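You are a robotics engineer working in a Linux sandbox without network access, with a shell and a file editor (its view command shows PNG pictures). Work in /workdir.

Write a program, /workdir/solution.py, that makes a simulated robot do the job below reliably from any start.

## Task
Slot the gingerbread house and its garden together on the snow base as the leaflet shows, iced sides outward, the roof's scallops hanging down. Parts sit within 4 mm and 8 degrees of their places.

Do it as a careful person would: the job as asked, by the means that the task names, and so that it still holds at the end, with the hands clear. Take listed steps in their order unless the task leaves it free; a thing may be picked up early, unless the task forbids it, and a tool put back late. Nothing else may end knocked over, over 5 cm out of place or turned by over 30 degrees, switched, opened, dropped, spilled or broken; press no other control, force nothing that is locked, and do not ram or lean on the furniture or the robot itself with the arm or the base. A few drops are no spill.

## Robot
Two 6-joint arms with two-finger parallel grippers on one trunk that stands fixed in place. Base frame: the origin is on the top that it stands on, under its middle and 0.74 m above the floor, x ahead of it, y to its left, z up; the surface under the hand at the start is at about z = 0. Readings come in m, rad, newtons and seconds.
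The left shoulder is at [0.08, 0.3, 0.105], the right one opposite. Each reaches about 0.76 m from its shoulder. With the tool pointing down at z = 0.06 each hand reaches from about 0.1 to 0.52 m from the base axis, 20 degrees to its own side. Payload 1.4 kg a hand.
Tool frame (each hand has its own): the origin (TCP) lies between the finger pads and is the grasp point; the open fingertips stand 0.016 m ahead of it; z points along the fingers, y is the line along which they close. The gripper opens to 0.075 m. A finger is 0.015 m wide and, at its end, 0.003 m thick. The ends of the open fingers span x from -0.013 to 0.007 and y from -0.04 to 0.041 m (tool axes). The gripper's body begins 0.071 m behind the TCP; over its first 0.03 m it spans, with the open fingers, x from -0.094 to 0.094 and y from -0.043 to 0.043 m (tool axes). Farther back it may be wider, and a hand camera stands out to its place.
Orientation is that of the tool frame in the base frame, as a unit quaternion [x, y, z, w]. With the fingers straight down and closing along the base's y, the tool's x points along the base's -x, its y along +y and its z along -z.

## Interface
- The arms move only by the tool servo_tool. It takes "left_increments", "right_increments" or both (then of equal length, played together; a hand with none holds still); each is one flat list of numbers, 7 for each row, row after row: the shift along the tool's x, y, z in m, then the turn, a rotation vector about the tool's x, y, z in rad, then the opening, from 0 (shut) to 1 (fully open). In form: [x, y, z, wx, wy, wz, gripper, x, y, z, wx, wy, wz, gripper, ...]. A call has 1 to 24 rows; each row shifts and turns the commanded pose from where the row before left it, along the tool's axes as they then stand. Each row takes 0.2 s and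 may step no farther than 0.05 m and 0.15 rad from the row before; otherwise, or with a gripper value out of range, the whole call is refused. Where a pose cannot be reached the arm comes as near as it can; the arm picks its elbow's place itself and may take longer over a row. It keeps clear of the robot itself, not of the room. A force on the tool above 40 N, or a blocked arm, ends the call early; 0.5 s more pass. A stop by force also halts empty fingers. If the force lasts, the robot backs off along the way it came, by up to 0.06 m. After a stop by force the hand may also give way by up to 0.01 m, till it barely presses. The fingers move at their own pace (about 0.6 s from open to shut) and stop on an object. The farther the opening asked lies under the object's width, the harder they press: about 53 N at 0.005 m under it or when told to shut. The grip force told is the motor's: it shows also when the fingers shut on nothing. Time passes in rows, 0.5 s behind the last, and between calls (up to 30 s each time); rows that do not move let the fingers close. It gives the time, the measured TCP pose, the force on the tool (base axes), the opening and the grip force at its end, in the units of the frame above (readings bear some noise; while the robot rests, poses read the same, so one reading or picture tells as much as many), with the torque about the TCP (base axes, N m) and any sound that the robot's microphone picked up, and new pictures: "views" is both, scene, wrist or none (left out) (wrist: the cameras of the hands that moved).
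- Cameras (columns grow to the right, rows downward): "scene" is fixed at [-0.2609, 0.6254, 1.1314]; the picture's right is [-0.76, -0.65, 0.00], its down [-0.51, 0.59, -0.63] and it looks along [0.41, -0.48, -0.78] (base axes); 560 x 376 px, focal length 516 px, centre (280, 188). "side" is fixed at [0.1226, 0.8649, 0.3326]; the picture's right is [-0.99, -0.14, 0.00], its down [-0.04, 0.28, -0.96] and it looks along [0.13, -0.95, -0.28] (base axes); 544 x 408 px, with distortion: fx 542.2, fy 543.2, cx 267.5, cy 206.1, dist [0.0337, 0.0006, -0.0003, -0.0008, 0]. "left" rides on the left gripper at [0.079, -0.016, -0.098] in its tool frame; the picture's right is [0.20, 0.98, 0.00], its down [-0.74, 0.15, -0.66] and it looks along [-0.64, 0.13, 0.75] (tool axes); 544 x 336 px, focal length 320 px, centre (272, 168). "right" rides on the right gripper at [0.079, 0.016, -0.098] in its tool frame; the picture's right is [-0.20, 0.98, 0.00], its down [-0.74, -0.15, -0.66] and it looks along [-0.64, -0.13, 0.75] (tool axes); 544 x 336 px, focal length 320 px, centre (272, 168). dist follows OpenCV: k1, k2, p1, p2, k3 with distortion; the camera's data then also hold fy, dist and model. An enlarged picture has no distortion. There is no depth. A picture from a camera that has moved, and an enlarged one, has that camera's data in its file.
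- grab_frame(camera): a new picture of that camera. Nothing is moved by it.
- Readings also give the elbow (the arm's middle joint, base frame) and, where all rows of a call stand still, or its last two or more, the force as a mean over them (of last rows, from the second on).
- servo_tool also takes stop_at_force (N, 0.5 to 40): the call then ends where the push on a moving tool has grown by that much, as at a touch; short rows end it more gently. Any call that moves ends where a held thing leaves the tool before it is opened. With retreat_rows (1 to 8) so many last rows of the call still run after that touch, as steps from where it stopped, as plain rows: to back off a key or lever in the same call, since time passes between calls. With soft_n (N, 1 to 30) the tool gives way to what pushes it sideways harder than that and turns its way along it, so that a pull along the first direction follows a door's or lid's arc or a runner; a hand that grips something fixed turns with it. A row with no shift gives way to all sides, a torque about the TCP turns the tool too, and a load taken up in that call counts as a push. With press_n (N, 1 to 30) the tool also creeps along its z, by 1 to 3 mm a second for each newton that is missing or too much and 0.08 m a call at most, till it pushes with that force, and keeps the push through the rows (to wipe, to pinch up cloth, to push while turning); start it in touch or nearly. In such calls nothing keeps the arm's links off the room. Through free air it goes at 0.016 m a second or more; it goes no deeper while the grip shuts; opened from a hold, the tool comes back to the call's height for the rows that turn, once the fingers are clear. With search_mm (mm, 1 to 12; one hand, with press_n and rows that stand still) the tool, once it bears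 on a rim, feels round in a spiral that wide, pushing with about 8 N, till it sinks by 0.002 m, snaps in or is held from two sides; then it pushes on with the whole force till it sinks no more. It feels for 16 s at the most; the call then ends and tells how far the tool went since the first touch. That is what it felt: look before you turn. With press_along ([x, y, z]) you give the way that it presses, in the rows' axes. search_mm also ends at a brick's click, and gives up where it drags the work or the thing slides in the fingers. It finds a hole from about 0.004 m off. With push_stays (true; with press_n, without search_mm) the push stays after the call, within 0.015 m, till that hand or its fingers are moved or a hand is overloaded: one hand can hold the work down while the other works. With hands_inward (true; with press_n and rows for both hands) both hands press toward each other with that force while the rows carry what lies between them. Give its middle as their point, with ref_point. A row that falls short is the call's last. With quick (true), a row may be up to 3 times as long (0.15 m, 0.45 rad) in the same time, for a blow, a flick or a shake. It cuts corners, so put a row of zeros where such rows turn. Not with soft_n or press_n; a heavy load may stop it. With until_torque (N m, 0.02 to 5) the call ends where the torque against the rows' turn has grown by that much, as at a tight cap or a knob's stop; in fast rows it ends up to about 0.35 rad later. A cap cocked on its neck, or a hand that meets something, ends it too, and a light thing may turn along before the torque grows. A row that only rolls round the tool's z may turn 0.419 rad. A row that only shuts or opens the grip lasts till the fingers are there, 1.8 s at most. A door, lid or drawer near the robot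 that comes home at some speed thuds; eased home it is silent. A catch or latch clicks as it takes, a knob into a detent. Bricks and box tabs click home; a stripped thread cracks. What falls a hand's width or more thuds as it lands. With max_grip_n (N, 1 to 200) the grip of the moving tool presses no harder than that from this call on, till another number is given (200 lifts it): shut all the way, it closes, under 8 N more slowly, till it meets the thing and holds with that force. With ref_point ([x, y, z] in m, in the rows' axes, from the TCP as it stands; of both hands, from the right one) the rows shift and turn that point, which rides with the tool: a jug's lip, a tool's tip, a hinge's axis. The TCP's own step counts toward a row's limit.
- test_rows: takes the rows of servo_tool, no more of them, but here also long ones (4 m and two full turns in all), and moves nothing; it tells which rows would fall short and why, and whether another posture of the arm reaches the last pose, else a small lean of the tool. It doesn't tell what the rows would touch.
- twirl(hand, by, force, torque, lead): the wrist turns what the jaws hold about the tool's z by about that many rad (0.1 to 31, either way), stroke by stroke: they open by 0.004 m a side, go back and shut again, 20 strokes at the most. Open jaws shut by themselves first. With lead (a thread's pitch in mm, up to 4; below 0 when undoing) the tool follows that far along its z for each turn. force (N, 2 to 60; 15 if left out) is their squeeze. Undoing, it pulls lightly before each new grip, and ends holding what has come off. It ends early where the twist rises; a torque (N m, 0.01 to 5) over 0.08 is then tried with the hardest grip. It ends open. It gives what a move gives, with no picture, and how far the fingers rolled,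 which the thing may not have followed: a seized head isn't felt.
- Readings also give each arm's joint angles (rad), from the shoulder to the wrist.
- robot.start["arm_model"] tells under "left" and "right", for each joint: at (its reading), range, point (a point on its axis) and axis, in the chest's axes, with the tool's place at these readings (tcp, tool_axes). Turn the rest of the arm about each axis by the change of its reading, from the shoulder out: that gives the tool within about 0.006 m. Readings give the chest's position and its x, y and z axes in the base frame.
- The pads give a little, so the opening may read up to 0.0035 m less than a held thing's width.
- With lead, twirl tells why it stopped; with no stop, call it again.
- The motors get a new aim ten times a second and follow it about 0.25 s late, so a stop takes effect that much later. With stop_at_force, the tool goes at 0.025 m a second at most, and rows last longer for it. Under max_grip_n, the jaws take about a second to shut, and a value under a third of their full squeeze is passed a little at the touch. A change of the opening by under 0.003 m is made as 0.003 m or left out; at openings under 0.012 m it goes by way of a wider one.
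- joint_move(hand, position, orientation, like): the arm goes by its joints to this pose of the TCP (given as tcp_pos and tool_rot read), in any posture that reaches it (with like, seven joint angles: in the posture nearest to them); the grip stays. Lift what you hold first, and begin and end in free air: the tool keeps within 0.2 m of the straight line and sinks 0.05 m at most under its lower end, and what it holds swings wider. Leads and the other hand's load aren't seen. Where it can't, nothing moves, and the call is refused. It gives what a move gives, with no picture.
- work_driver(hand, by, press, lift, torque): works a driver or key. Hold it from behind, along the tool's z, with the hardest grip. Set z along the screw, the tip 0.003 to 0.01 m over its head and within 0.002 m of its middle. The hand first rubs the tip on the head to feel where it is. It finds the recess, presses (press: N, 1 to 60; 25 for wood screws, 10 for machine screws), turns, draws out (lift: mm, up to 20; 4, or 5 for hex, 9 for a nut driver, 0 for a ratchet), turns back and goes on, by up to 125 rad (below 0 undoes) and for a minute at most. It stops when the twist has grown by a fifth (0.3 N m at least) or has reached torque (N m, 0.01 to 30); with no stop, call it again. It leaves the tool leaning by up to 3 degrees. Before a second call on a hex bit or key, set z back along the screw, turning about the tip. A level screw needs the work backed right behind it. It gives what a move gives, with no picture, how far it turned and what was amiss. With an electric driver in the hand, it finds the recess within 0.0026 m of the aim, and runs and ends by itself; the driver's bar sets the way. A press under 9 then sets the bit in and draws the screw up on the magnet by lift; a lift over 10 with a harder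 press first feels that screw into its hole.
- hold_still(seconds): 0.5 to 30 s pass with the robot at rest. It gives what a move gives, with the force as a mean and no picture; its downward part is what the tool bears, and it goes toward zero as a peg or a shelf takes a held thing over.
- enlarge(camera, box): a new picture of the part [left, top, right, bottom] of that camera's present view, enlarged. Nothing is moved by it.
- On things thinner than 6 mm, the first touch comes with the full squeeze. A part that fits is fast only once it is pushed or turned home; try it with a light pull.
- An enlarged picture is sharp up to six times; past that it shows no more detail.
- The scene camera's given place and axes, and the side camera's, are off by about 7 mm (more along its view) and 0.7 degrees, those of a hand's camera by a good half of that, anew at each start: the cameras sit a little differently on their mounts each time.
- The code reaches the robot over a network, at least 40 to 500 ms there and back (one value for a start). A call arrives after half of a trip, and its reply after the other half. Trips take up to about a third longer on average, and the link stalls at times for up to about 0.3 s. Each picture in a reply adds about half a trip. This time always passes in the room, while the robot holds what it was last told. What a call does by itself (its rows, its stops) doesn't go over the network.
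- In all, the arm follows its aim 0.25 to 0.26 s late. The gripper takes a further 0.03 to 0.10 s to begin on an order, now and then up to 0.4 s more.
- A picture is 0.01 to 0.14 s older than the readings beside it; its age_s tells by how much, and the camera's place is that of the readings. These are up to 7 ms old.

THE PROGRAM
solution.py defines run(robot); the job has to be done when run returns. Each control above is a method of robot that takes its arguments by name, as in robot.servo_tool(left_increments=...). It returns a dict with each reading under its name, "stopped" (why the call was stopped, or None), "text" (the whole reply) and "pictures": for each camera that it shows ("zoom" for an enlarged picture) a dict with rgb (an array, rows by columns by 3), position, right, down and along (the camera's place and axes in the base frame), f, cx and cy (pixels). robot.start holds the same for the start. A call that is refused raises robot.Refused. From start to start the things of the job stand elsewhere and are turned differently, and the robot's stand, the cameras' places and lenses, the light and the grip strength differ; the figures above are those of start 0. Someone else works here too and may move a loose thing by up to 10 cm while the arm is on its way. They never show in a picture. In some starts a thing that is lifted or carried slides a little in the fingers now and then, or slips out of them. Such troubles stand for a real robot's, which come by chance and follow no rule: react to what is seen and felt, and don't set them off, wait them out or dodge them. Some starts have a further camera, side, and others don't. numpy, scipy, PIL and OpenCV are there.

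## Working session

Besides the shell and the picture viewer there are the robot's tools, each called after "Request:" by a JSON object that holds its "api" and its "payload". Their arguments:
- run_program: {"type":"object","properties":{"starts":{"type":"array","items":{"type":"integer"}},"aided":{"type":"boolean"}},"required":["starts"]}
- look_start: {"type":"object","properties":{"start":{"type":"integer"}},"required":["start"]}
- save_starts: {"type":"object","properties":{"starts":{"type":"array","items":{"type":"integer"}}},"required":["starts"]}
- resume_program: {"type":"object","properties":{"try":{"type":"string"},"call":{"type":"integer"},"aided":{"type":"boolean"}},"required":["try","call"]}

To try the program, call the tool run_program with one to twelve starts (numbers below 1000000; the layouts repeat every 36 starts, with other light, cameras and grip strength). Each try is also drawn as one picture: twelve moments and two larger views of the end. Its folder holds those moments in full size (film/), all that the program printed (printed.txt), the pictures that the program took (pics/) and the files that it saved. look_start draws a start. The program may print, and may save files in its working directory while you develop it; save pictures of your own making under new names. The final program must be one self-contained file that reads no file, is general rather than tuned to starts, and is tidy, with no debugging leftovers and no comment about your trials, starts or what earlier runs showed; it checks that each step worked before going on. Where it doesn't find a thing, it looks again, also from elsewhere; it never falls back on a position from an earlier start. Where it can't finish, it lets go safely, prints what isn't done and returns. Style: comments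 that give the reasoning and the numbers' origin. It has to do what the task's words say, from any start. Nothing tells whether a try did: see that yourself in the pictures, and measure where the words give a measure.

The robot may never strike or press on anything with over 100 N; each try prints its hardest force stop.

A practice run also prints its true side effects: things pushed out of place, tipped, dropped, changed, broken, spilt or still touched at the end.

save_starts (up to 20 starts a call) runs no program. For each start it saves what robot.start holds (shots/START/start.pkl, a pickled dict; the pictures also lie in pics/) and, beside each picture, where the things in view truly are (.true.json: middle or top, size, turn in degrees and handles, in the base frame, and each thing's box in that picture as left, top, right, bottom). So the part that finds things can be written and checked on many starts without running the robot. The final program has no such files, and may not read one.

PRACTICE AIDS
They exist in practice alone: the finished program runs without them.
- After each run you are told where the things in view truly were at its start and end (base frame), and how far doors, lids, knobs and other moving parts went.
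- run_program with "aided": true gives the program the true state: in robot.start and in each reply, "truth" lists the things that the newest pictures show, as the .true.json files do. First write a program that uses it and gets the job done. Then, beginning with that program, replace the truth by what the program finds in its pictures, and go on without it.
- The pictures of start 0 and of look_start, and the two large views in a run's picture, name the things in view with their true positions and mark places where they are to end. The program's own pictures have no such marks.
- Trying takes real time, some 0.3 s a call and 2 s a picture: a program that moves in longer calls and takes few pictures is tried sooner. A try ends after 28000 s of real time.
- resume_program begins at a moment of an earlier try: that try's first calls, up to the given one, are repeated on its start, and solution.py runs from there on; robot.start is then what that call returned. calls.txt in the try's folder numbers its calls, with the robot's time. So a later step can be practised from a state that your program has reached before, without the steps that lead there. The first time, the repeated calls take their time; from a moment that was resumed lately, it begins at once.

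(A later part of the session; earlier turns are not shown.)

```bash
cd /workdir; cat dev/arm.py dev/dbg.py dev/x.py dev/off.py dev/lg.sh dev/build.py
```

```text
from model import *
#--
# ---------------------------------------------------------------------------------------------------------------
# The robot's body, as balls (x, y, z, radius in mm) that were sized from its outline in pictures.
# ---------------------------------------------------------------------------------------------------------------
LINK_BALLS = np.array([(0, 0, 0, -60, 55), (0, 10, 0, 0, 55)] + [(1, 0, 0, z, 45) for z in (50, 105, 160, 215)]
                      + [(2, 0, 0, 0, 58), (2, 45, 0, 50, 52)] + [(2, x, 0, 60, 42) for x in (100, 150, 200)]
                      + [(3, 0, 0, 0, 48), (3, 35, 0, -30, 45), (3, 68, 0, -74, 44), (4, 0, 0, 0, 44)])


def gripper_balls(hand, opening):
    """The gripper in the tool's frame. The fingers are points on their skin, no farther apart than a part is thick."""
    balls = [(x, y, -83, 25) for x in (-78, -45, -12) for y in (-23, 0, 23)] + [(-44, 0, -135, 36), (-82, 0, -106, 19)]
    balls += [(89, -18 * SIDE[hand], -107, 25)] + [(x, -0.2 * x * SIDE[hand], x / 5 - 130, 14) for x in (0, 20, 40, 60)]
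    for z in (16, 11, 5, -2, -10, -19, -29, -40, -52, -64):
        x0, x1, y0, y1 = (np.interp(z, FINGER[:, 0], FINGER[:, k]) for k in range(1, 5))
        for x in np.linspace(x0, x1, int((x1 - x0) / 13) + 2):
            for y in (y0, np.interp(x, (x0, x1), (0.6 * y1, y1))):
                balls += [(x, side * (y + opening * 500), z, 0) for side in (1, -1)]
    return np.array(balls, float) / 1000


def gripper_shape(opening, margin=0.0):
    """What the gripper hides in a picture."""
    shape = Shape().box(-97, 10, -50, 50, -100, -64, 'unknown').box(-75, -13, -31, 31, -165, -100, 'unknown')
    for side, finger_shape in FINGERS.items():
        for quad in finger_shape.quads:
            shape.face(quad * 1000 + (0, side * opening * 500, 0), 'unknown')
    return shape.done()


LINK_SHAPES = {1: Shape().box(-35, 35, -38, 38, -40, 290, 'unknown').done(),
               2: Shape().box(-40, 250, -35, 35, 0, 95, 'unknown').done(),
               3: Shape().box(-38, 90, -38, 38, -105, 38, 'unknown').done(),
               6: Shape().box(82, 108, -30, 30, -130, -104, 'unknown').box(-15, 85, -18, 18, -135, -115, 'unknown').done()}


class Stopped(Exception):
    """A move or a step did not go as planned."""


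class NoWay(Stopped):
    """A move was not begun, since there is no room for it."""


class Arm:
    """Moves one arm by its joints and knows where its tool truly is.

    The readings miss the true pose by several degrees. Offsets of the joints, their flex under the arm's weight, their
    play, and offsets of the base and the tool explain that to about 0.4 mm; every picture refines these numbers."""

    # A joint comes to rest this far (rad) short of its command, give or take 0.003.
    FRICTION = np.array([7.5, 20, 14, 13, 11, 11]) / 1000
    PLAY = 0.003
    # Rows: joint offset (rad), flex (rad per N m), play (rad), base and tool (m, rad).
    GUESS = np.array([[0] * 6, [0, 0.7, 0, 6, 15, 0], [-3, -0.6, -0.4, -0.6, -1, -0.7], [0] * 6, [0] * 6]) / 1000
    DOUBT = np.array([[20, 25, 25, 50, 50, 35], [0, 1, 1, 5, 12, 0], [1, 0.5, 0.5, 0.5, 0.8, 0.8],
                      [12, 12, 5, 15, 15, 15], [1, 1, 1, 6, 6, 6]]) / 1000
    SCATTER = np.diag([0.0004] * 3 + [0.0016] * 3) ** 2
    # Link, mass (kg) and its place: rough figures, since flex is learnt per N m of them.
    MASSES = ((1, 1.3, (0, 0, 0.132)), (2, 1.0, (0.12, 0, 0.05)), (3, 0.85, (0, 0, -0.06)), (5, 0.75, (-0.005, 0, -0.07)))

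    def __init__(self, robot, hand):
        self.robot, self.hand, self.stand = robot, hand, np.eye(4)
        self.errors, self.covariance = self.GUESS.copy(), np.diag(self.DOUBT.ravel() ** 2)
        self.eye, self.lens = camera_mount(hand), robot.start['pictures'][hand]
        self.heading, self.play = np.zeros(6), np.zeros(6)
        self.grip, self.held, self.q, self.partner = 1.0, None, None, None
        self.read(robot.start)
        self.command, self.order, self.run_up = self.measured, self.q, np.array([0, 0, 0, 12, 24, 17]) / 1000
        self.body = Thing(hand, gripper_shape(self.opening), self.tool(), rough=True)

    def read(self, reply):
        """The joint angles are told in steps of 0.1 degrees; the places of tool and elbow (0.1 mm) refine them."""
        hand = self.hand
        q = np.delete(reply[hand + '_joint angles'], 2)
        self.measured = pose(Rot.from_quat(reply[hand + '_tool_rot']).as_matrix(), reply[hand + '_tcp_pos'])
        frames = links(hand, q)
        axes, origins = joint_axes(hand, frames), frames[:, :3, 3]
        J = np.vstack([np.cross(axes, origins[6] - origins[:6]).T * 8, axes.T,
                       np.cross(axes, origins[2] - origins[:6]).T * (8, 8, 0, 0, 0, 0), np.eye(6)])
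        miss = np.r_[(self.measured[:3, 3] - origins[6]) * 8, twist(self.measured @ inv(frames[6]))[3:],
                     (reply[hand + '_elbow'] - origins[2]) * 8, np.zeros(6)]
        q = q + np.linalg.lstsq(J, miss, rcond=None)[0]
        if self.q is not None:
            self.play = np.clip(self.play + (q - self.q) / self.PLAY, -1, 1)
        self.q, self.opening, self.force = q, reply[hand + '_opening'], np.array(reply[hand + '_wrist_force'])
        self.squeeze = reply[hand + '_finger_force']

    def weight_torques(self, q):
        frames = links(self.hand, q)
        axes, torques = joint_axes(self.hand, frames), np.zeros(6)
        for link, mass, place in self.MASSES:
            lever = move(frames[link], place) - frames[:link + 1, :3, 3]
            torques[:link + 1] += 9.81 * mass * (axes[:link + 1, 1] * lever[:, 0] - axes[:link + 1, 0] * lever[:, 1])
        return torques

    def frames(self, q):
        """The true frames of joints and tool in the kit's frame, good enough for planning."""
        offset, flex, play, base, tool = self.errors
        frames = self.stand @ screw(base) @ links(self.hand, q + offset + flex * self.weight_torques(self.q))
        frames[..., 6, :, :] = frames[..., 6, :, :] @ screw(tool)
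        return frames

    def tool(self, errors=None):
        """The tool's true pose now."""
        offset, flex, play, base, tool = self.errors if errors is None else errors
        true = self.q + offset + flex * self.weight_torques(self.q) + play * self.play
        return self.stand @ screw(base) @ links(self.hand, true)[6] @ screw(tool)

    def joints(self, T):
        """The readings at which the tool is truly at T, leaving the play aside."""
        offset, flex, play, base, tool = self.errors
        q = inverse_kinematics(self.hand, inv(self.stand @ screw(base)) @ T @ inv(screw(tool))) - offset
        return q - flex * self.weight_torques(q if q.ndim == 1 and np.isfinite(q).all() else self.q)

    def withdrawn(self, T, distance):
        """The tool drawn straight back from T. Where the wrist would near its stop, the tool leans outward as it goes."""
        T = T @ shift(np.multiply.outer(distance, (0, 0, -1)))
        q = self.joints(T)
        lean = 0.75 * np.clip(np.nan_to_num(q[..., 3], nan=np.pi) - HIGH[3] + 0.2, 0, 0.4)
        azimuth = turn(2, -SIDE[self.hand] * q[..., 0])
        return about(T[..., :3, 3], azimuth @ turn(1, -lean) @ inv(azimuth)) @ T

    def doubt(self):
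        """The covariance of the tool's pose, and how that pose depends on the errors."""
        back = inv(self.tool())
        H = np.array([twist(back @ self.tool(self.errors + step.reshape(5, 6))) for step in np.eye(30) * 1e-5]).T / 1e-5
        return H @ self.covariance @ H.T + self.SCATTER, H

    def learn(self, T, covariance):
        """Takes in the tool's pose as a fit found it, which began from tool() and doubt()."""
        before, H = self.doubt()
        gain = self.covariance @ H.T @ np.linalg.inv(before)
        self.errors = self.errors + (gain @ twist(inv(self.tool()) @ T)).reshape(5, 6)
        self.covariance = self.covariance - gain @ (before - covariance) @ gain.T

    def balls(self, q, opening):
        """Middles and radii of the balls that make up the arm at these joint angles."""
        frames, gripper = self.frames(q), gripper_balls(self.hand, opening)
        frame = frames[..., LINK_BALLS[:, 0], :, :]
        arm = (frame[..., :3, :3] @ LINK_BALLS[:, 1:4, None])[..., 0] / 1000 + frame[..., :3, 3]
        return np.concatenate([arm, move(frames[..., 6, :, :], gripper[:, :3])], -2), np.r_[LINK_BALLS[:, 4] / 1000, gripper[:, 3]]

    def send(self, commands, **options):
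        """Plays commanded joint angles, one a row. The robot rounds increments to 4 places, so that is done here too."""
        rows = []
        for q in commands:
            target = links(self.hand, np.clip(q, LOW + 0.01, HIGH - 0.01))[6]
            step = twist(inv(self.command) @ target)
            for T in between(self.command, target, int(max(np.linalg.norm(step[:3]) / 0.048, np.linalg.norm(step[3:]) / 0.145)) + 1):
                row = twist(inv(self.command) @ T).round(4)
                self.command = self.command @ screw(row)
                rows.append([*row, self.grip])
        self.order = np.array(commands[-1])
        return self.play_rows(rows, **options)

    def play_rows(self, rows, **options):
        for k in range(0, len(rows), 24):
            reply = self.robot.servo_tool(**{self.hand + '_increments': np.ravel(rows[k:k + 24]).tolist()}, **options)
            self.read(reply)
            self.partner.read(reply)
            if reply['stopped'] or 'out of reach' in reply['text']:
                self.command, self.order = self.measured, self.q
                raise Stopped(reply['stopped'] or 'out of reach')
        return reply

    def follow(self, path, **options):
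        """Leads the joints along a path, each command ahead of its joint by the friction."""
        commands, last = [], self.q
        for q in path:
            self.heading = np.where(np.abs(q - last) > 0.0003, np.sign(q - last), self.heading)
            self.play = np.clip(self.play + (q - last) / self.PLAY, -1, 1)
            commands.append(q + self.FRICTION * self.heading)
            last = q
        self.q = last
        return self.send(commands, **options)

    def slide(self, T, step=0.004, **options):
        """Moves the tool on a straight line, by about `step` a row."""
        way = twist(inv(self.tool()) @ T)
        count = int(max(np.linalg.norm(way[:3]), 0.15 * np.linalg.norm(way[3:])) / step) + 1
        return self.trace(between(self.tool(), T, count), **options)

    def trace(self, poses, **options):
        path = np.array([self.joints(T) for T in poses])
        if slack(path).min() < 0:
            raise NoWay('out of reach')
        way = np.diff(np.vstack([self.q + self.errors[2] * self.play, path]), axis=0)
        play, steps = self.play, []
        for q, step in zip(path, way):
            play = np.where(np.abs(step) > 0.0015, np.sign(step), play)
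            steps.append(q - self.errors[2] * play)
        return self.follow(steps, **options)

    def settle(self, T, point, within=0.001, tries=6):
        """Nudges the joints till `point` (in the tool's frame) and the tool's axes are where T puts them.
        A joint that is right is left slack; one that sticks gets a little more each time."""
        extra = np.zeros(6)
        for k in range(tries + 1):
            miss = twist(inv(self.tool() @ shift(point)) @ T @ shift(point))
            error = self.joints(T) - self.q - self.errors[2] * self.play
            if k == tries or (np.linalg.norm(miss[:3]) < within and np.linalg.norm(miss[3:]) < 8 * within):
                return miss
            way = np.sign(error) * (np.abs(error) > 0.0012)
            before = self.q
            self.send([self.q + (error - self.errors[2] * (way - self.play) + way * (self.FRICTION - 0.001 + extra)) * np.abs(way)])
            extra = np.where((way * (self.q - before) < 0.6 * np.abs(error)) & (way != 0), extra + 0.002, 0)

    def wrist_plan(self, T, points):
        """For `points` (in the tool's frame) to come where T puts them: the turns of the shoulder and the three wrist
        joints, how far each of those moves the points sideways, and the sideways miss if only the shoulder turns."""
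        frames, now = self.frames(self.q), move(self.tool(), points)
        J = np.cross(joint_axes(self.hand, frames)[:, None], now - frames[:6, None, :3, 3])[[1, 3, 4, 5]]
        miss = move(T, points) - now
        A, b = (np.concatenate([x[..., :2].reshape(*x.shape[:-2], -1), 5 * x[..., 2].mean(-1)[..., None]], -1) for x in (J, miss))
        turns = np.linalg.solve(A @ A.T + 1e-4 * np.eye(4), A @ b)
        left = (miss - J[0] * miss[:, 2].mean() / J[0, :, 2].mean())[:, :2]
        return turns, np.abs(turns) * np.linalg.norm(J[..., :2], axis=2).max(1), np.linalg.norm(left, axis=1).max()

    def align(self, T, points, within, tries=10):
        """Aims the points at their places below. A joint can't take a small step, as it jumps once it breaks free.
        So the wrist joints that are off are drawn back and run up to their mark anew, while all others keep still."""
        for _ in range(tries):
            turns, effects, miss = self.wrist_plan(T, points)
            if miss < within:
                return
            joints = 3 + np.nonzero(effects[1:] >= min(0.6 * within, effects[1:].max()))[0]
            marks = (self.q + self.errors[2] * (self.play - 1))[joints] + turns[joints - 2]
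            rows = np.tile(self.order, (5, 1))
            rows[:, joints] = marks + np.outer((0, 0, 1, 1, 0), self.run_up[joints]) - np.outer((1, 1, 0, 0, 0), 0.032)
            self.send(rows)
            self.play[joints] = 1
            self.run_up[joints] = np.clip(self.run_up[joints] + 0.4 * (marks - self.q[joints]), 0.005, 0.03)

    def dip(self, depth, point):
        """Lowers a point of the tool (raises it, for a depth below 0) by the shoulder alone, which leaves the aim as it is."""
        frames = self.frames(self.q)
        lever = -np.cross(joint_axes(self.hand, frames)[1], move(frames[6], point) - frames[1, :3, 3])[2]
        rows = np.tile(self.order, (6, 1))
        rows[:, 1] = self.q[1] + (0.021 if depth > 0 else -0.027) + depth / lever * np.linspace(-0.25, 1, 6)
        self.send(rows)

    def relax(self, **options):
        return self.send([self.q], **options)

    def open_to(self, width, **options):
        self.grip = min(1.0, width / 0.075)
        return self.send([self.q] * 3, **options)

    def pinch(self, width):
        """Closes to about this width and returns the force; the full squeeze would break gingerbread.
        The fingers act as a spring of 5 N a mm. They go by whole mm from where they are (by 2 mm at the narrow end), and
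        squeeze fully if they stall short of what is asked. So a second row eases the order, too little to move them."""
        start, wanted = self.opening * 1000, width * 1000
        if wanted < 12:
            aim = 2 * start + 2 * round(wanted / 2 - start)
            asked = (aim + 0.5, min(aim + 1.35, wanted + 1.45))
        else:
            aim = start + round(wanted - start)
            asked = (aim, aim + 1.3)
        self.grip = asked[1] / 75
        # A row that stands still would wait for the fingers.
        self.play_rows([[0, 0, step, 0, 0, 0, mm / 75] for step, mm in zip((0.0002, -0.0002), asked)])
        return self.squeeze
from job import *
#--
import pickle,time,os,sys,traceback,copy
np.set_printoptions(precision=1,suppress=True,linewidth=220)
LOG=[];NF=[0];T0=time.time()
def say(*a):
    with open('log.txt','a') as f: print('[%d %.0f]'%(CALLS[0],time.time()-T0),*a,file=f)
CALLS=[0]
class Rec:
    def __init__(s,robot): s.r=robot;s.start=robot.start;s.Refused=robot.Refused;s.last=None
    def __getattr__(s,n):
        if n.startswith('__'): raise AttributeError(n)
        def f(**k):
            CALLS[0]+=1
            r=getattr(s.r,n)(**k);s.last=r
            LOG.append((CALLS[0],n,k,{a:b for a,b in r.items() if a!='pictures'}))
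            if r.get('stopped') or 'sound' in r['text'] or 'heard' in r['text']: say('REPLY',r.get('stopped'),[l for l in r['text'].splitlines() if 'sound' in l or 'heard' in l])
            return r
        return f
def overlay(fit,k=0,scale=1.5):
    p=fit.probes[k];v=p.view
    im=cv2.resize(np.ascontiguousarray(v.rgb[:,:,::-1]),None,fx=scale,fy=scale,interpolation=cv2.INTER_CUBIC)
    if len(p.px):
        at=p.linearise([])[0];found,score=p.peaks(at,1.0)
        good=(score>0.65)&(np.abs(found-at)<1.2)
        for q,g in zip(p.px+p.normal*at[:,None],good):
            cv2.circle(im,tuple(np.rint(((q+0.5)*scale-0.5)*16).astype(int)),14,(0,255,0) if g else (255,0,255),-1,cv2.LINE_AA,4)
    return im
def dump(obj,name):
    class P(pickle.Pickler):
        def persistent_id(s,o):
            if isinstance(o,Rec) or type(o).__name__=='FakeRobot': return 'robot'
            for k,v in NAMED.items():
                if o is v: return k
        def reducer_override(s,o):
            if type(o) is View: return (_mkview,({k:v for k,v in o.__dict__.items() if k not in('log','mount')},),{'mount':o.mount})
            return NotImplemented
    with open(name,'wb') as f: P(f).dump(obj)
def _mkview(d):
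    v=View.__new__(View);v.__dict__.update(d);v.log=np.log(v.rgb.astype(np.float32)+12);return v
NAMED={**{'S_'+k:v for k,v in SHAPES.items()},'POLE':POLE,'ROOM':ROOM,**{'L%d'%k:v for k,v in LINK_SHAPES.items()},**{'c_'+c.__name__:c for c in(Thing,View,Tie,Shape,Arm,Cell,Grasps,Balls,Builder,Place,Leg)},'mk':_mkview}
def load(name,robot):
    class U(pickle.Unpickler):
        def persistent_load(s,k): return robot if k=='robot' else NAMED[k]
    with open(name,'rb') as f: o=U(f).load()
    for c in o:
        if isinstance(c,Cell): c.arms['left'].partner,c.arms['right'].partner=c.arms['right'],c.arms['left']
    return o
_fit=Cell.fit
def fit_(self,views,*a,**k):
    NF[0]+=1;dump((self,views,a,k),'f%03d.pkl'%NF[0])
    self.scenery();before={arm.hand:arm.tool() for arm in self.arms.values()};seats={h:getattr(x,'seat',None) for h,x in self.arms.items()}
    t=time.time();f=_fit(self,views,*a,**k)
    s='fit %d %.1fs'%(NF[0],time.time()-t)
    for v in views: s+=' | %s f%.0f %d %.2f d%s'%(v.mount.name,v.f,*f.support(view=v),twist(inv(before[v.mount.name])@v.mount.T)*1e3 if v.mount.name in before else '')
    for th in f.free:
        if th.name in SHAPES: s+='\n      %s %d %.2f at %s sd %s'%(th.name,*f.support(th),show(th.T),np.sqrt(np.diag(f.spread(th)))*1e3)
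    for h,x in self.arms.items():
        if x.held: s+=' seat d%s'%(twist(x.seat@inv(seats[h]))*1e3)
    say(s)
    ims=[overlay(f,i) for i in range(len(views))];H=max(i.shape[0] for i in ims)
    cv2.imwrite('f%03d.jpg'%NF[0],np.hstack([np.pad(i,((0,H-i.shape[0]),(0,0),(0,0))) for i in ims]))
    return f
def show(T): return '%s %s'%(T[:3,3]*1e3,Rot.from_matrix(T[:3,:3]).as_euler('xyz',degrees=True))
def install(): Cell.fit=fit_
def checkpoint(obj,tag):
    dump((CALLS[0],obj),'c_%s.pkl'%tag);say('CHECKPOINT',tag,'call',CALLS[0])
def resume(path,robot):
    n,obj=load(path,robot);CALLS[0]=n;return obj
def guarded(main):
    def run(robot):
        install()
        try: main(Rec(robot))
        except Exception: say(traceback.format_exc());print(traceback.format_exc()[-600:])
        pickle.dump(LOG,open('calls.pkl','wb'))
    return run

def trace(cls,*names):
    for n in names:
        def wrap(f,n=n):
            def g(self,*a,**k):
                c=CALLS[0];r=f(self,*a,**k)
                arm=self if isinstance(self,Arm) else a[0] if a and isinstance(a[0],Arm) else a[0].arm if a and isinstance(a[0],Leg) else None
                t=''
                if arm is not None:
                    t=arm.hand+' tcp '+show(arm.tool())+' open %.1f F%.1f'%(arm.opening*1e3,arm.squeeze)
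                    if arm.held and PLACE:
                        P=arm.tool()@arm.seat;G=PLACE[0].goal();tips=TIPS[PLACE[0].kind]
                        t=arm.hand+' tips %s rot %s F%.1f f%s'%(((move(P,tips)-move(G,tips))*1e3).tolist().__repr__() and np.array2string(((move(P,tips)-move(G,tips))*1e3).ravel()),np.degrees(twist(P@inv(G))[3:]),arm.squeeze,arm.force)
                say('  >',n,'(%d)'%(CALLS[0]-c),t,'' if r is None or isinstance(r,(dict,Fit)) else r)
                return r
            return g
        setattr(cls,n,wrap(getattr(cls,n)))
PLACE=[]
from dbg import *
#--
def main(robot):
    trace(Builder,'take','bring','hover','aim','look','release','inspect','lower');trace(Arm,'dip','pinch')
    b,=resume('/workdir/runs/041_start4/c_9_done.pkl',robot)
    n=9
    for p in b.places: p.seen=p.part.T if p.part else None
    for goal in b.places:
      while goal.part is None:
        leg=b.next_leg(goal);pl,arm,part=leg.place,leg.arm,leg.part;PLACE[:]=[pl];n+=1
        say('LEG',n,goal.name,'->',pl.name,show(pl.T),arm.hand,leg.c,show(leg.grasp))
        b.take(leg);b.bring(leg);pl.part=part
        checkpoint((b,leg),'%d_over'%n)
        b.insert(arm,pl)
        b.release(leg);b.inspect(leg);say('RESULT',pl.name,show(inv(pl.T)@part.T))
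        checkpoint((b,),'%d_done'%n)
    for a in b.arms.values(): b.park(a)
run=guarded(main)
# offline helper: a fake robot from a saved start
from dbg import *
class FakeRobot: pass
def fake(s):
    r=FakeRobot();r.start=pickle.load(open(f'/workdir/shots/{s}/start.pkl','rb'))
    c=Builder(r);c.locate(r.start['pictures']);return c
import dbg
from v import sheet
def refit(d,n):
    c,views,a,k=load(f'/workdir/runs/{d}/f{n:03d}.pkl',FakeRobot())
    return c,views,a,k
def wire(view,things,box,scale,only=None):
    """crop with thin model edges"""
    x0,y0,x1,y1=box
    im=cv2.resize(np.ascontiguousarray(view.rgb[y0:y1,x0:x1,::-1]),None,fx=scale,fy=scale,interpolation=cv2.INTER_CUBIC)
    pts,al,ow=Probes.edge_points(view,things,.35,[])
    px,z=view.project(pts);ok=(px>(x0,y0)).all(1)&(px<(x1,y1)).all(1)&(z>.02);px=px[ok];z=z[ok]
    dep=Caster(view,things).cast(px[:,None]+np.array([[.03,.02],[-.03,-.02],[.02,-.03],[-.02,.03]]))[1].max(1)
    for q in px[dep>z-.0012]: cv2.circle(im,tuple(np.rint(((q-(x0,y0)+.5)*scale-.5)*16).astype(int)),10,(0,255,0),-1,cv2.LINE_AA,4)
    return im
#!/bin/bash
# usage: lg.sh run  -> condensed log
grep -v "^      \|\] fit" /workdir/runs/$1*/log.txt | cut -c1-${2:-170}
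import sys,re
mods=['kin','shape','vision','model','arm','plan','cell','job']+sys.argv[1:]
head='''from contextlib import suppress

import cv2
import numpy as np
from scipy.sparse.csgraph import dijkstra
from scipy.spatial.distance import cdist
from scipy.spatial.transform import Rotation as Rot
'''
out=head
for m in mods:
    s=open(f'/workdir/dev/{m}.py').read()
    out+='\n\n'+s.split('#--\n',1)[1].strip('\n')+'\n'
open('/workdir/solution.py','w').write(out)
print(len(out.splitlines()),'lines')
```

```bash
cd /workdir; cat dev/model.py dev/kin.py; dev/lg.sh 045 130 | tail -60
```

```text
from vision import *
#--
# ---------------------------------------------------------------------------------------------------------------
# The kit. Sizes are in mm, measured in enlarged pictures. The kit's frame has z = 0 on the table, x toward the
# leaflet and y to the left. A flat part's frame has its origin in the middle of its foot, z up, the icing toward -x.
# ---------------------------------------------------------------------------------------------------------------
FRONT = np.array([[0, 0, -1.0], [-1, 0, 0], [0, 1, 0]])  # (right, up, out of the iced side) in a part's frame
HOUSE_X, HOUSE_Y, SNOW_Z, SLOT_Z, MAT_Z, RACK_Z = 395, 25, 27, 17, 9, 12
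SLOPE, LUG, SHOULDER = 114.8, 62.1, 106.3  # a gable's slope is |u| + v = SLOPE, from the lug up to the shoulder


def at(x, y, z, yaw=0.0):
    return shift(np.array([x, y, z]) / 1000) @ turn(2, np.radians(yaw))


def plate(outline, *piping, colour='icing'):
    shape = Shape().prism([outline], -3.5, 3.5, 'ginger', FRONT, bevel=0.45)
    for points in piping:
        shape.line(np.array(points, float), 3.9, 2.0, colour, FRONT)
    return shape.done()


def gable(*piping):
    half = [(38.7, 0), (40.7, 2), (40.7, 32), (49.3, 32), (49.3, 2), (51.3, 0), (65, 0), (65, 45.3), (73.6, 54), (68.6, 59),
            (LUG, SLOPE - LUG), (SLOPE - SHOULDER, SHOULDER), (5, SHOULDER), (5, 115.5), (2.5, 118)]
    wave = np.array([(9, 101), (14, 93.5), (20, 90), (25, 82.5), (30.5, 79.5), (35.5, 72), (41, 69), (46.5, 60.5), (52, 57.5)])
    return plate(mirrored(half), wave, wave * (-1, 1), *piping)


def ridge_strip():
    shape = Shape().prism([rect(-75, 75, -18, 18)] + [rect(x - 4.5, x + 4.5, -5.8, 5.8) for x in (-52, 52)], 0, 8, 'ginger')
    for x in (-31, 31):
        shape.prism([circle(x, 0, 12.3, 16), circle(x, 0, 9.7, 16)], 8, 14, 'icing')
    return shape.prism([rect(-13.5, 13.5, -13.5, 13.5), rect(-10.7, 10.7, -10.7, 10.7)], 8, 14, 'icing').done()


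def snow_base():
    slots = [(x, HOUSE_Y + side * y, a, b) for side in (-1, 1)
             for x, y, a, b in ((HOUSE_X, 45, 70.8, 4.25), (288, 72, 4.25, 10.8), (238, 60, 4.25, 30.8), (302, 26, 5.75, 5.75))]
    holes = [circle(x, y, a) if a == b else rect(x - a, x + a, y - b, y + b) for x, y, a, b in slots]
    shape = Shape().prism([rect(220, 480, -85, 135)] + holes, MAT_Z, SNOW_Z, 'snow', inside='hollow')
    for x, y, a, b in slots:
        shape.face(np.c_[rect(x - a, x + a, y - b, y + b), np.full(4, SLOT_Z)], 'hollow')
        rim = rect(x - a - 2.0, x + a + 2.0, y - b - 2.0, y + b + 2.0)
        shape.line(np.vstack([rim, rim[:1]]), SNOW_Z + 0.1, 1.5, 'rim')
    for k in range(5):
        shape.patch(circle(236 + 21 * k, HOUSE_Y - 4 * (-1) ** k, 8, 16), SNOW_Z + 0.25, 'dot')
    return shape.done()


# Racks: middle, half length, half length of the slot.
RACKS = ([(x, 250, 84, 76.7) for x in (240, 310, 390, 465)] + [(x, -200, 84, 76.7) for x in (400, 475)]
         + [(320, y, 38, 11.8) for y in (-155, -240)] + [(240, y, 38, 31.7) for y in (-155, -245)])


def board():
    shape = Shape().box(210, 500, -395, 445, 0, 8, 'wood').box(214, 496, -391, 441, 8, MAT_Z, 'mat')
    for x, y, length, slot in RACKS:
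        hole = rect(x - 4.3, x + 4.3, y - slot, y + slot)
        shape.prism([rect(x - 12, x + 12, y - length, y + length), hole], MAT_Z, 21, 'wood')
        shape.face(np.c_[hole, np.full(4, RACK_Z)], 'wood')
    shape.prism([rect(367, 473, -359, -331)] + [circle(x, -345, 5.75) for x in (385, 455)], MAT_Z, 27, 'wood')
    for x in (260, 340):
        shape.box(x - 5, x + 5, 367, 417, MAT_Z, 19, 'wood')
    return shape.done()


SHAPES = dict(
    wall=plate(mirrored([(70, 0), (70, 70), (58.3, 70), (56.3, 68), (56.3, 40), (47.7, 40), (47.7, 68), (45.7, 70)]),
               *[[(u + d, 26), (u + d, 50)] for u in (-22, 22) for d in (-11, 0, 11)],
               *[[(u - 11, v), (u + 11, v)] for u in (-22, 22) for v in (26, 38, 50)]),
    door=gable(np.vstack([[(16, 2)], circle(0, 36.4, 16, 9, 0, np.pi), [(-16, 2)]])),
    window=gable(circle(0, 50.5, 16, 17, 0, 2 * np.pi), [(-16, 50.5), (16, 50.5)], [(0, 34.5), (0, 66.5)]),
    roof=plate(rect(-75, 75, 0, 66), *[circle(u, 63.2 - 13.5 * row, 9.2, 5, np.pi, 2 * np.pi) for row in range(4)
                                       for u in np.arange(-54 - 9 * (row % 2), 64, 18)]),
    tree=plate(mirrored([(10, 0), (10, 17), (27, 17), (12, 37), (21, 37), (7, 55), (13.5, 55), (0, 76)]),
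               [(0, 69), (-7, 58), (7, 49), (-14, 40), (12, 30), (-19, 20)], colour='green'),
    man=plate(mirrored([(10, 0), (10, 12), (16, 13), (18, 19), (11, 31), (11, 37), (22, 36), (25, 41), (22, 46), (5.5, 49),
                        *circle(0, 59, 10, 6, -0.9, np.pi / 2).round(2)]), [(-19, 36), (-19, 44)], [(19, 36), (19, 44)]),
    fence=plate(mirrored([(30, 0), (30, 30), (24, 36), (18, 30), (12, 36), (6, 30), (0, 36)]),
                *[[(u, 14), (u, 32)] for u in range(-24, 25, 12)]),
    ridge=ridge_strip(),
    stick=Shape().lathe([(3.8, 0), (5, 1.3), (5, 58.7), (3.8, 60)], 'icing').done(),
    gumdrop=Shape().lathe([(7.5, 0), (8.9, 1.5), (8.9, 13.5), (6, 21)], 'red').done(),
    chimney=Shape().prism([rect(-9.9, 9.9, -9.9, 9.9)], 0, 31.7, 'cocoa').prism([rect(-9.9, 9.9, -9.9, 9.9)], 31.7, 36, 'icing', bevel=0.45).done(),
    base=snow_base(), board=board())

RACKED = [('wall', at(240, 250, RACK_Z)), ('wall', at(310, 250, RACK_Z)), ('roof', at(390, 250, RACK_Z)),
          ('roof', at(465, 250, RACK_Z)), ('door', at(400, -200, RACK_Z)), ('window', at(475, -200, RACK_Z)),
          ('tree', at(320, -155, RACK_Z)), ('man', at(320, -240, RACK_Z)), ('fence', at(240, -155, RACK_Z)),
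          ('fence', at(240, -245, RACK_Z)), ('ridge', at(300, 392, 19)), ('stick', at(385, -345, RACK_Z)),
          ('stick', at(455, -345, RACK_Z))]


def camera_mount(hand):
    """The hand camera's pose in the tool's frame, from the robot's data sheet."""
    s = SIDE[hand]
    axes = np.array([(0.2 * s, 0.98, 0), (-0.74, 0.15 * s, -0.66), (-0.64, 0.13 * s, 0.75)]).T
    return pose(Rot.from_matrix(axes).as_matrix(), (0.079, -0.016 * s, -0.098))


# A finger is a wedge, fitted to its outline in the hand camera. Rows: z, x from, x to, y from, y to (tool's frame).
FINGER = np.array([(-54, -78, 6.5, 3.2, 25.3), (-45, -61.4, 6.5, 2.9, 21.1), (-30, -45, 6.6, 1.8, 14.5), (-16, -32.1, 6.8, 0.8, 8.2),
                   (-4, -21, 6.6, 0, 5.6), (6, -11.9, 6.8, -0.3, 3.7), (14, -4, 6.6, -0.3, 2.3), (16, -3.5, 5.3, 0.3, 1.9)])


def finger(side):
    rings = [np.array([(x1, y0, z), (x1, y1, z), (x0, min(y0 + 3, y1), z), (x0, y0, z)])[::side] * (1, side, 1)
             for z, x0, x1, y0, y1 in FINGER]
    return Shape().loft(rings, 'finger', -1).box(-97, 7, *sorted((side * 3.2, side * 26)), -70, -54, 'unknown', False).done()


FINGERS = {side: finger(side) for side in (1, -1)}

# What the arms must keep off: table, back wall, right wall, its foam panel, the cabinet, and the room that the leaflet
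# may take (it leans back by 23 degrees or more and stands up to 50 mm to either side).
ROOM = (Shape().box(-200, 900, -700, 900, -100, 0, 'table').box(725, 900, -700, 900, 0, 900, 'table')
        .box(-200, 900, -700, -545, 0, 900, 'table').box(290, 900, 580, 900, 0, 205, 'table')
        .prism([[(515, 0), (760, 0), (760, 290), (638, 290)]], -310, 240, 'paper', np.array([[1, 0, 0], [0, 0, -1], [0, 1, 0]])).done())
# The camera pole, in the robot's frame.
POLE = (Shape().box(-45, 45, -45, 45, 0, 70, 'unknown')
        .prism([[(-25, 0), (25, 0), (-42, 500), (-92, 500)]], -25, 25, 'unknown', np.array([[1, 0, 0], [0, 0, -1], [0, 1, 0]])).done())
import cv2
import numpy as np
from scipy.spatial.transform import Rotation as Rot
#--
# ---------------------------------------------------------------------------------------------------------------
# Poses (4 x 4 matrices, also in stacks) and the arm's kinematics. The link lengths are those of arm_model.
# ---------------------------------------------------------------------------------------------------------------
SIDE = {'left': 1, 'right': -1}
DOWN = np.diag([-1.0, 1.0, -1.0, 1.0])  # the tool pointing down and closing along y
LOW = np.array([-2.583, -1.536, 0.035, -1.536, 0.035, -2.059])
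HIGH = np.array([3.019, 2.059, 3.054, 1.536, 3.107, 2.059])
UPPER_ARM, FOREARM, WRIST, HAND = 0.264, np.array([0.245, 0, 0.06]), 0.074, np.array([-0.044, 0, -0.1663])


def shift(x, y=None, z=None):
    p = np.asarray(x if y is None else (x, y, z), float)
    T = np.tile(np.eye(4), p.shape[:-1] + (1, 1))
    T[..., :3, 3] = p
    return T


def turn(axis, angle):
    """A turn about x (0), y (1) or z (2)."""
    T = np.tile(np.eye(4), np.shape(angle) + (1, 1))
    i, j = (axis + 1) % 3, (axis + 2) % 3
    T[..., i, i] = T[..., j, j] = np.cos(angle)
    T[..., j, i] = np.sin(angle)
    T[..., i, j] = -T[..., j, i]
    return T


def pose(R, p=(0, 0, 0)):
    T = shift(p)
    T[:3, :3] = R
    return T


def inv(T):
    out = np.array(T)
    out[..., :3, :3] = np.swapaxes(T[..., :3, :3], -1, -2)
    out[..., :3, 3:] = -out[..., :3, :3] @ T[..., :3, 3:]
    return out


def move(T, points):
    moved = np.asarray(points, float) @ np.swapaxes(T[..., :3, :3], -1, -2)
    return moved + (T[..., :3, 3] if np.ndim(points) == 1 else T[..., None, :3, 3])


def screw(v):
    """The pose for a shift v[:3] and a rotation vector v[3:]."""
    return pose(cv2.Rodrigues(np.array(v[3:], float))[0], v[:3])


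def twist(T):
    return np.concatenate([T[:3, 3], Rot.from_matrix(T[:3, :3]).as_rotvec()])


def adjoint(T):
    R = T[:3, :3]
    return np.block([[R, np.cross(T[:3, 3], R.T).T], [np.zeros((3, 3)), R]])


def about(point, T):
    """The turn T, made about a point."""
    return shift(point) @ T @ shift(-np.asarray(point))


def between(A, B, count):
    """Poses after A up to B, on a straight line and turning evenly."""
    step = twist(inv(A) @ B)
    return np.array([A @ screw(step * k / count) for k in range(1, count + 1)])


def links(hand, q):
    """The frames of the six joints and of the tool, in the robot's frame."""
    s, q = SIDE[hand], np.moveaxis(np.asarray(q, float), -1, 0)
    frames = [shift(0.06, 0.3 * s, 0.105) @ turn(2, -s * q[0])]
    for step in (shift(0.02, 0, 0) @ turn(1, q[1]), shift(0, 0, UPPER_ARM) @ turn(1, q[2] - np.pi / 2),
                 shift(FOREARM) @ turn(1, q[3] - np.pi / 2), shift(0, 0, -WRIST) @ turn(0, s * (q[4] - np.pi / 2)),
                 turn(2, s * q[5]), shift(HAND) @ DOWN):
        frames.append(frames[-1] @ step)
    return np.stack(frames, -3)


def joint_axes(hand, frames):
    s = SIDE[hand]
    return frames[range(6), :3, (2, 1, 1, 1, 0, 2)] * np.array([-s, 1, 1, 1, s, s])[:, None]


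def inverse_kinematics(hand, T):
    """Joint angles for tool poses in the robot's frame, with the elbow up; nan where the arm is too short."""
    s, R = SIDE[hand], (T @ DOWN)[..., :3, :3]
    wrist = T[..., :3, 3] - R @ HAND - (0.06, 0.3 * s, 0.105)
    azimuth = np.arctan2(wrist[..., 1], wrist[..., 0])
    M = turn(2, -azimuth)[..., :3, :3] @ R
    pitch, roll = np.arctan2(M[..., 0, 2], M[..., 2, 2]), np.arctan2(M[..., 1, 0], M[..., 1, 1])
    out = np.hypot(wrist[..., 0], wrist[..., 1]) - 0.02 + WRIST * np.sin(pitch)
    up = wrist[..., 2] + WRIST * np.cos(pitch)
    reach = np.hypot(out, up)
    cosine = (reach ** 2 + UPPER_ARM ** 2 - FOREARM @ FOREARM) / (2 * reach * UPPER_ARM)
    q2 = np.arctan2(out, up) - np.arccos(np.where(np.abs(cosine) <= 1, cosine, np.nan))
    q3 = np.arctan2(FOREARM[2], FOREARM[0]) + np.pi / 2 - q2 - np.arctan2(up - UPPER_ARM * np.cos(q2), out - UPPER_ARM * np.sin(q2))
    return np.stack([-s * azimuth, q2, q3, pitch + np.pi - q2 - q3,
                     np.pi / 2 - s * np.arcsin(np.clip(M[..., 1, 2], -1, 1)), s * roll], -1)


def slack(q):
    """How far the joints are from their nearest stop. A nearly straight elbow counts as one, as it is weak."""
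    room = np.minimum((np.minimum(q - LOW, HIGH - q)).min(-1), q[..., 2] - 0.55)
    return np.nan_to_num(room, nan=-1.0)
[497 88]   > lower (0) right tips [0.5 0.1 1.4 0.5 0.1 1.4] rot [-0.5  0.7 -0.2] F3.4 f[-0.7 -1.6  1.4] True
[499 96]   > release (2) right tcp [410.3  16.6 179.1] [-179.7   27.5 -149.7] open 31.7 F0.1 
[502 98]   > inspect (3) right tcp [410.   16.4 179. ] [-179.6   27.5 -149.7] open 31.7 F0.1 (100, 0.6)
[502 98] RESULT back gumdrop [-1.4 -1.7 -1.4] [-0.9  0.5  0.2]
[502 98] CHECKPOINT 10_done call 502
[502 99] LEG 11 front gumdrop -> front gumdrop [364.   25.  141.3] [0. 0. 0.] right 173 [-4.6 -4.6 23.3] [-180.   30. -135.]
[516 123]   > pinch (1) right tcp [ 364.5 -221.7   31.7] [-179.8   30.1 -164.9] open 16.7 F1.1 1.1
[518 127]   > pinch (1) right tcp [ 364.5 -221.9   31.7] [-179.7   30.1 -164.9] open 16.9 F0.7 0.7
[520 129]   > pinch (1) right tcp [ 364.7 -222.    31.8] [-179.7   30.1 -164.9] open 16.5 F2.9 2.9
[522 132]   > take (20) right tips [   8.1 -244.2 -110.     8.1 -244.2 -110. ] rot [ -0.1  -0.2 -31. ] F3.1 f[-0.3  1.4 -1.9] 
[526 148]   > bring (4) right tips [-0.6 -0.2 17.6 -0.6 -0.2 17.6] rot [-0.3  0.3 -0.2] F3.4 f[-3.6 -4.9 -3.4] 
[526 148] CHECKPOINT 11_over call 526
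[528 151]   > hover (2) right tips [-0.3  0.2 11.4 -0.3  0.2 11.4] rot [-0.3  0.4 -0.1] F2.7 f[0.8 0.3 0.5] 
[531 153]   > look (3) right tips [ 0.5  0.7 11.5  0.5  0.7 11.5] rot [0.  0.  0.1] F2.7 f[0.8 0.3 0.5] 
[535 162]   > aim (4) right tips [-0.5 -0.4 11.1 -0.5 -0.4 11.1] rot [-0.2  0.3  0. ] F2.9 f[-1.   0.1 -0.2] 
[538 165]   > look (3) right tips [-0.2 -0.4 11.1 -0.2 -0.4 11.1] rot [-0.1  0.1 -0. ] F2.9 f[-1.   0.1 -0.2] 
[538 165]   > aim (0) right tips [-0.2 -0.4 11.1 -0.2 -0.4 11.1] rot [-0.1  0.1 -0. ] F2.9 f[-1.   0.1 -0.2] 
[539 168]   > dip (1) right tips [0.8 0.3 0.9 0.8 0.3 0.9] rot [-1.2  1.1 -0. ] F3.6 f[ 0.1 -1.1  0.7] 
[542 170]   > look (3) right tips [0.8 0.2 0.8 0.8 0.2 0.8] rot [-1.2  1.1  0. ] F3.6 f[ 0.1 -1.1  0.7] 
[542 170]   > lower (0) right tips [0.8 0.2 0.8 0.8 0.2 0.8] rot [-1.2  1.1  0. ] F3.6 f[ 0.1 -1.1  0.7] True
[544 174]   > release (2) right tcp [350.8  11.3 182.4] [-180.    27.3 -134.2] open 32.3 F0.1 
[547 176]   > inspect (3) right tcp [350.7  11.2 182.4] [-180.    27.2 -134.2] open 32.3 F0.1 (115, 0.5565217391304348)
[547 176] RESULT front gumdrop [-1.  -2.3 -1.6] [-1.   0.2  0.7]
[547 176] CHECKPOINT 11_done call 547
[547 177] LEG 12 chimney -> chimney [395.   25.  141.3] [0. 0. 0.] right 258 [-8.5  0.  34.5] [180.  45. 180.]
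[557 194]   > pinch (1) right tcp [ 266.7 -192.6   43.9] [179.4  46.9 163.1] open 19.8 F2.5 2.5
[559 198]   > pinch (1) right tcp [ 266.6 -193.    43.8] [179.5  46.9 163. ] open 19.8 F4.8 4.8
[561 202]   > take (14) right tips [-123.1 -219.6 -112.4 -115.9 -220.6 -112.4] rot [ -0.   -0.  -17.3] F5.0 f[ 0.8 -1.4 -2.9] 
[566 226]   > bring (5) right tips [ 0.2 -1.2 18.1  0.3 -1.2 17.9] rot [-0.4 -0.  -0.2] F5.2 f[-2.9 -4.6 -3.3] 
[566 226] CHECKPOINT 12_over call 566
[568 229]   > hover (2) right tips [-0.7  0.5 12.9 -0.7  0.5 12.8] rot [-0.4  0.1 -0. ] F5.1 f[ 0.5 -0.5 -0.3] 
[571 232]   > look (3) right tips [ 0.3  0.3 12.8  0.3  0.3 12.6] rot [-0.4 -0.4  0.1] F5.1 f[ 0.5 -0.5 -0.3] 
[573 237]   > aim (2) right tips [-0.1 -0.4 12.7 -0.2 -0.4 12.4] rot [-0.6 -0.3  0.1] F4.6 f[-1.7 -2.  -2.6] 
[576 240]   > look (3) right tips [ 0.1 -0.5 12.8  0.1 -0.5 12.5] rot [-0.6 -0.5  0.1] F4.6 f[-1.7 -2.  -2.6] 
[580 250]   > aim (4) right tips [-0.6 -0.6 12.4 -0.7 -0.6 12.1] rot [-0.7 -0.3  0.2] F5.1 f[ 0.3 -2.  -2.2] 
[581 252]   > dip (1) right tips [ 0.5  0.4 -0.8  0.5  0.4 -1.7] rot [-2.1  0.7  0.1] F4.4 f[-1.  -1.5 -0.5] 
[584 255]   > look (3) right tips [ 0.4  0.4 -0.9  0.2  0.4 -1.8] rot [-2.1  1.1  0.4] F4.4 f[-1.  -1.5 -0.5] 
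[584 255]   > lower (0) right tips [ 0.4  0.4 -0.9  0.2  0.4 -1.8] rot [-2.1  1.1  0.4] F4.4 f[-1.  -1.5 -0.5] True
[586 261]   > release (2) right tcp [366.2  26.4 189.7] [-176.6   44.8 -176.6] open 33.9 F0.0 
[589 264]   > inspect (3) right tcp [366.1  26.4 189.6] [-176.5   44.8 -176.5] open 33.9 F0.0 (250, 0.544)
[589 264] RESULT chimney [-1.8 -1.5 -1. ] [-0.3 -0.3  0.3]
[589 264] CHECKPOINT 12_done call 589
[589 266] LEG 13 left stick -> left stick [302.  51.  17.] [0. 0. 0.] right 263 [-3.   0.8 53.6] [180. -15. -15.]
[601 290]   > pinch (1) right tcp [ 382.9 -348.    67.5] [179.8 -15.1  59.9] open 9.9 F0.7 0.7
[603 295]   > pinch (1) right tcp [ 383.  -348.    67.6] [179.8 -15.   59.9] open 9.2 F9.2 9.2
[605 298]   > take (16) right tips [  81.4 -395.1   17.2   81.4 -395.1   17.2] rot [ 0.  -0.3 74.4] F8.4 f[-0.3 -0.5 -2.3] 
[605 303] Traceback (most recent call last):
  File "solution.py", line 1639, in run
    try: main(Rec(robot))
  File "solution.py", line 1672, in main
    b.take(leg);b.bring(leg);pl.part=part
  File "solution.py", line 1648, in g
    c=CALLS[0];r=f(self,*a,**k)
  File "solution.py", line 1495, in bring
    self.travel(arm, arm.joints(shift(0, 0, place.rise) @ tool))
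    ~~~~~~~~~~~^^^^^^^^^^^^^^^^^^^^^^^^^^^^^^^^^^^^^^^^^^^^^^^^^
  File "solution.py", line 1280, in travel
    raise NoWay('no free way')
<run_path>.NoWay: no free way
```

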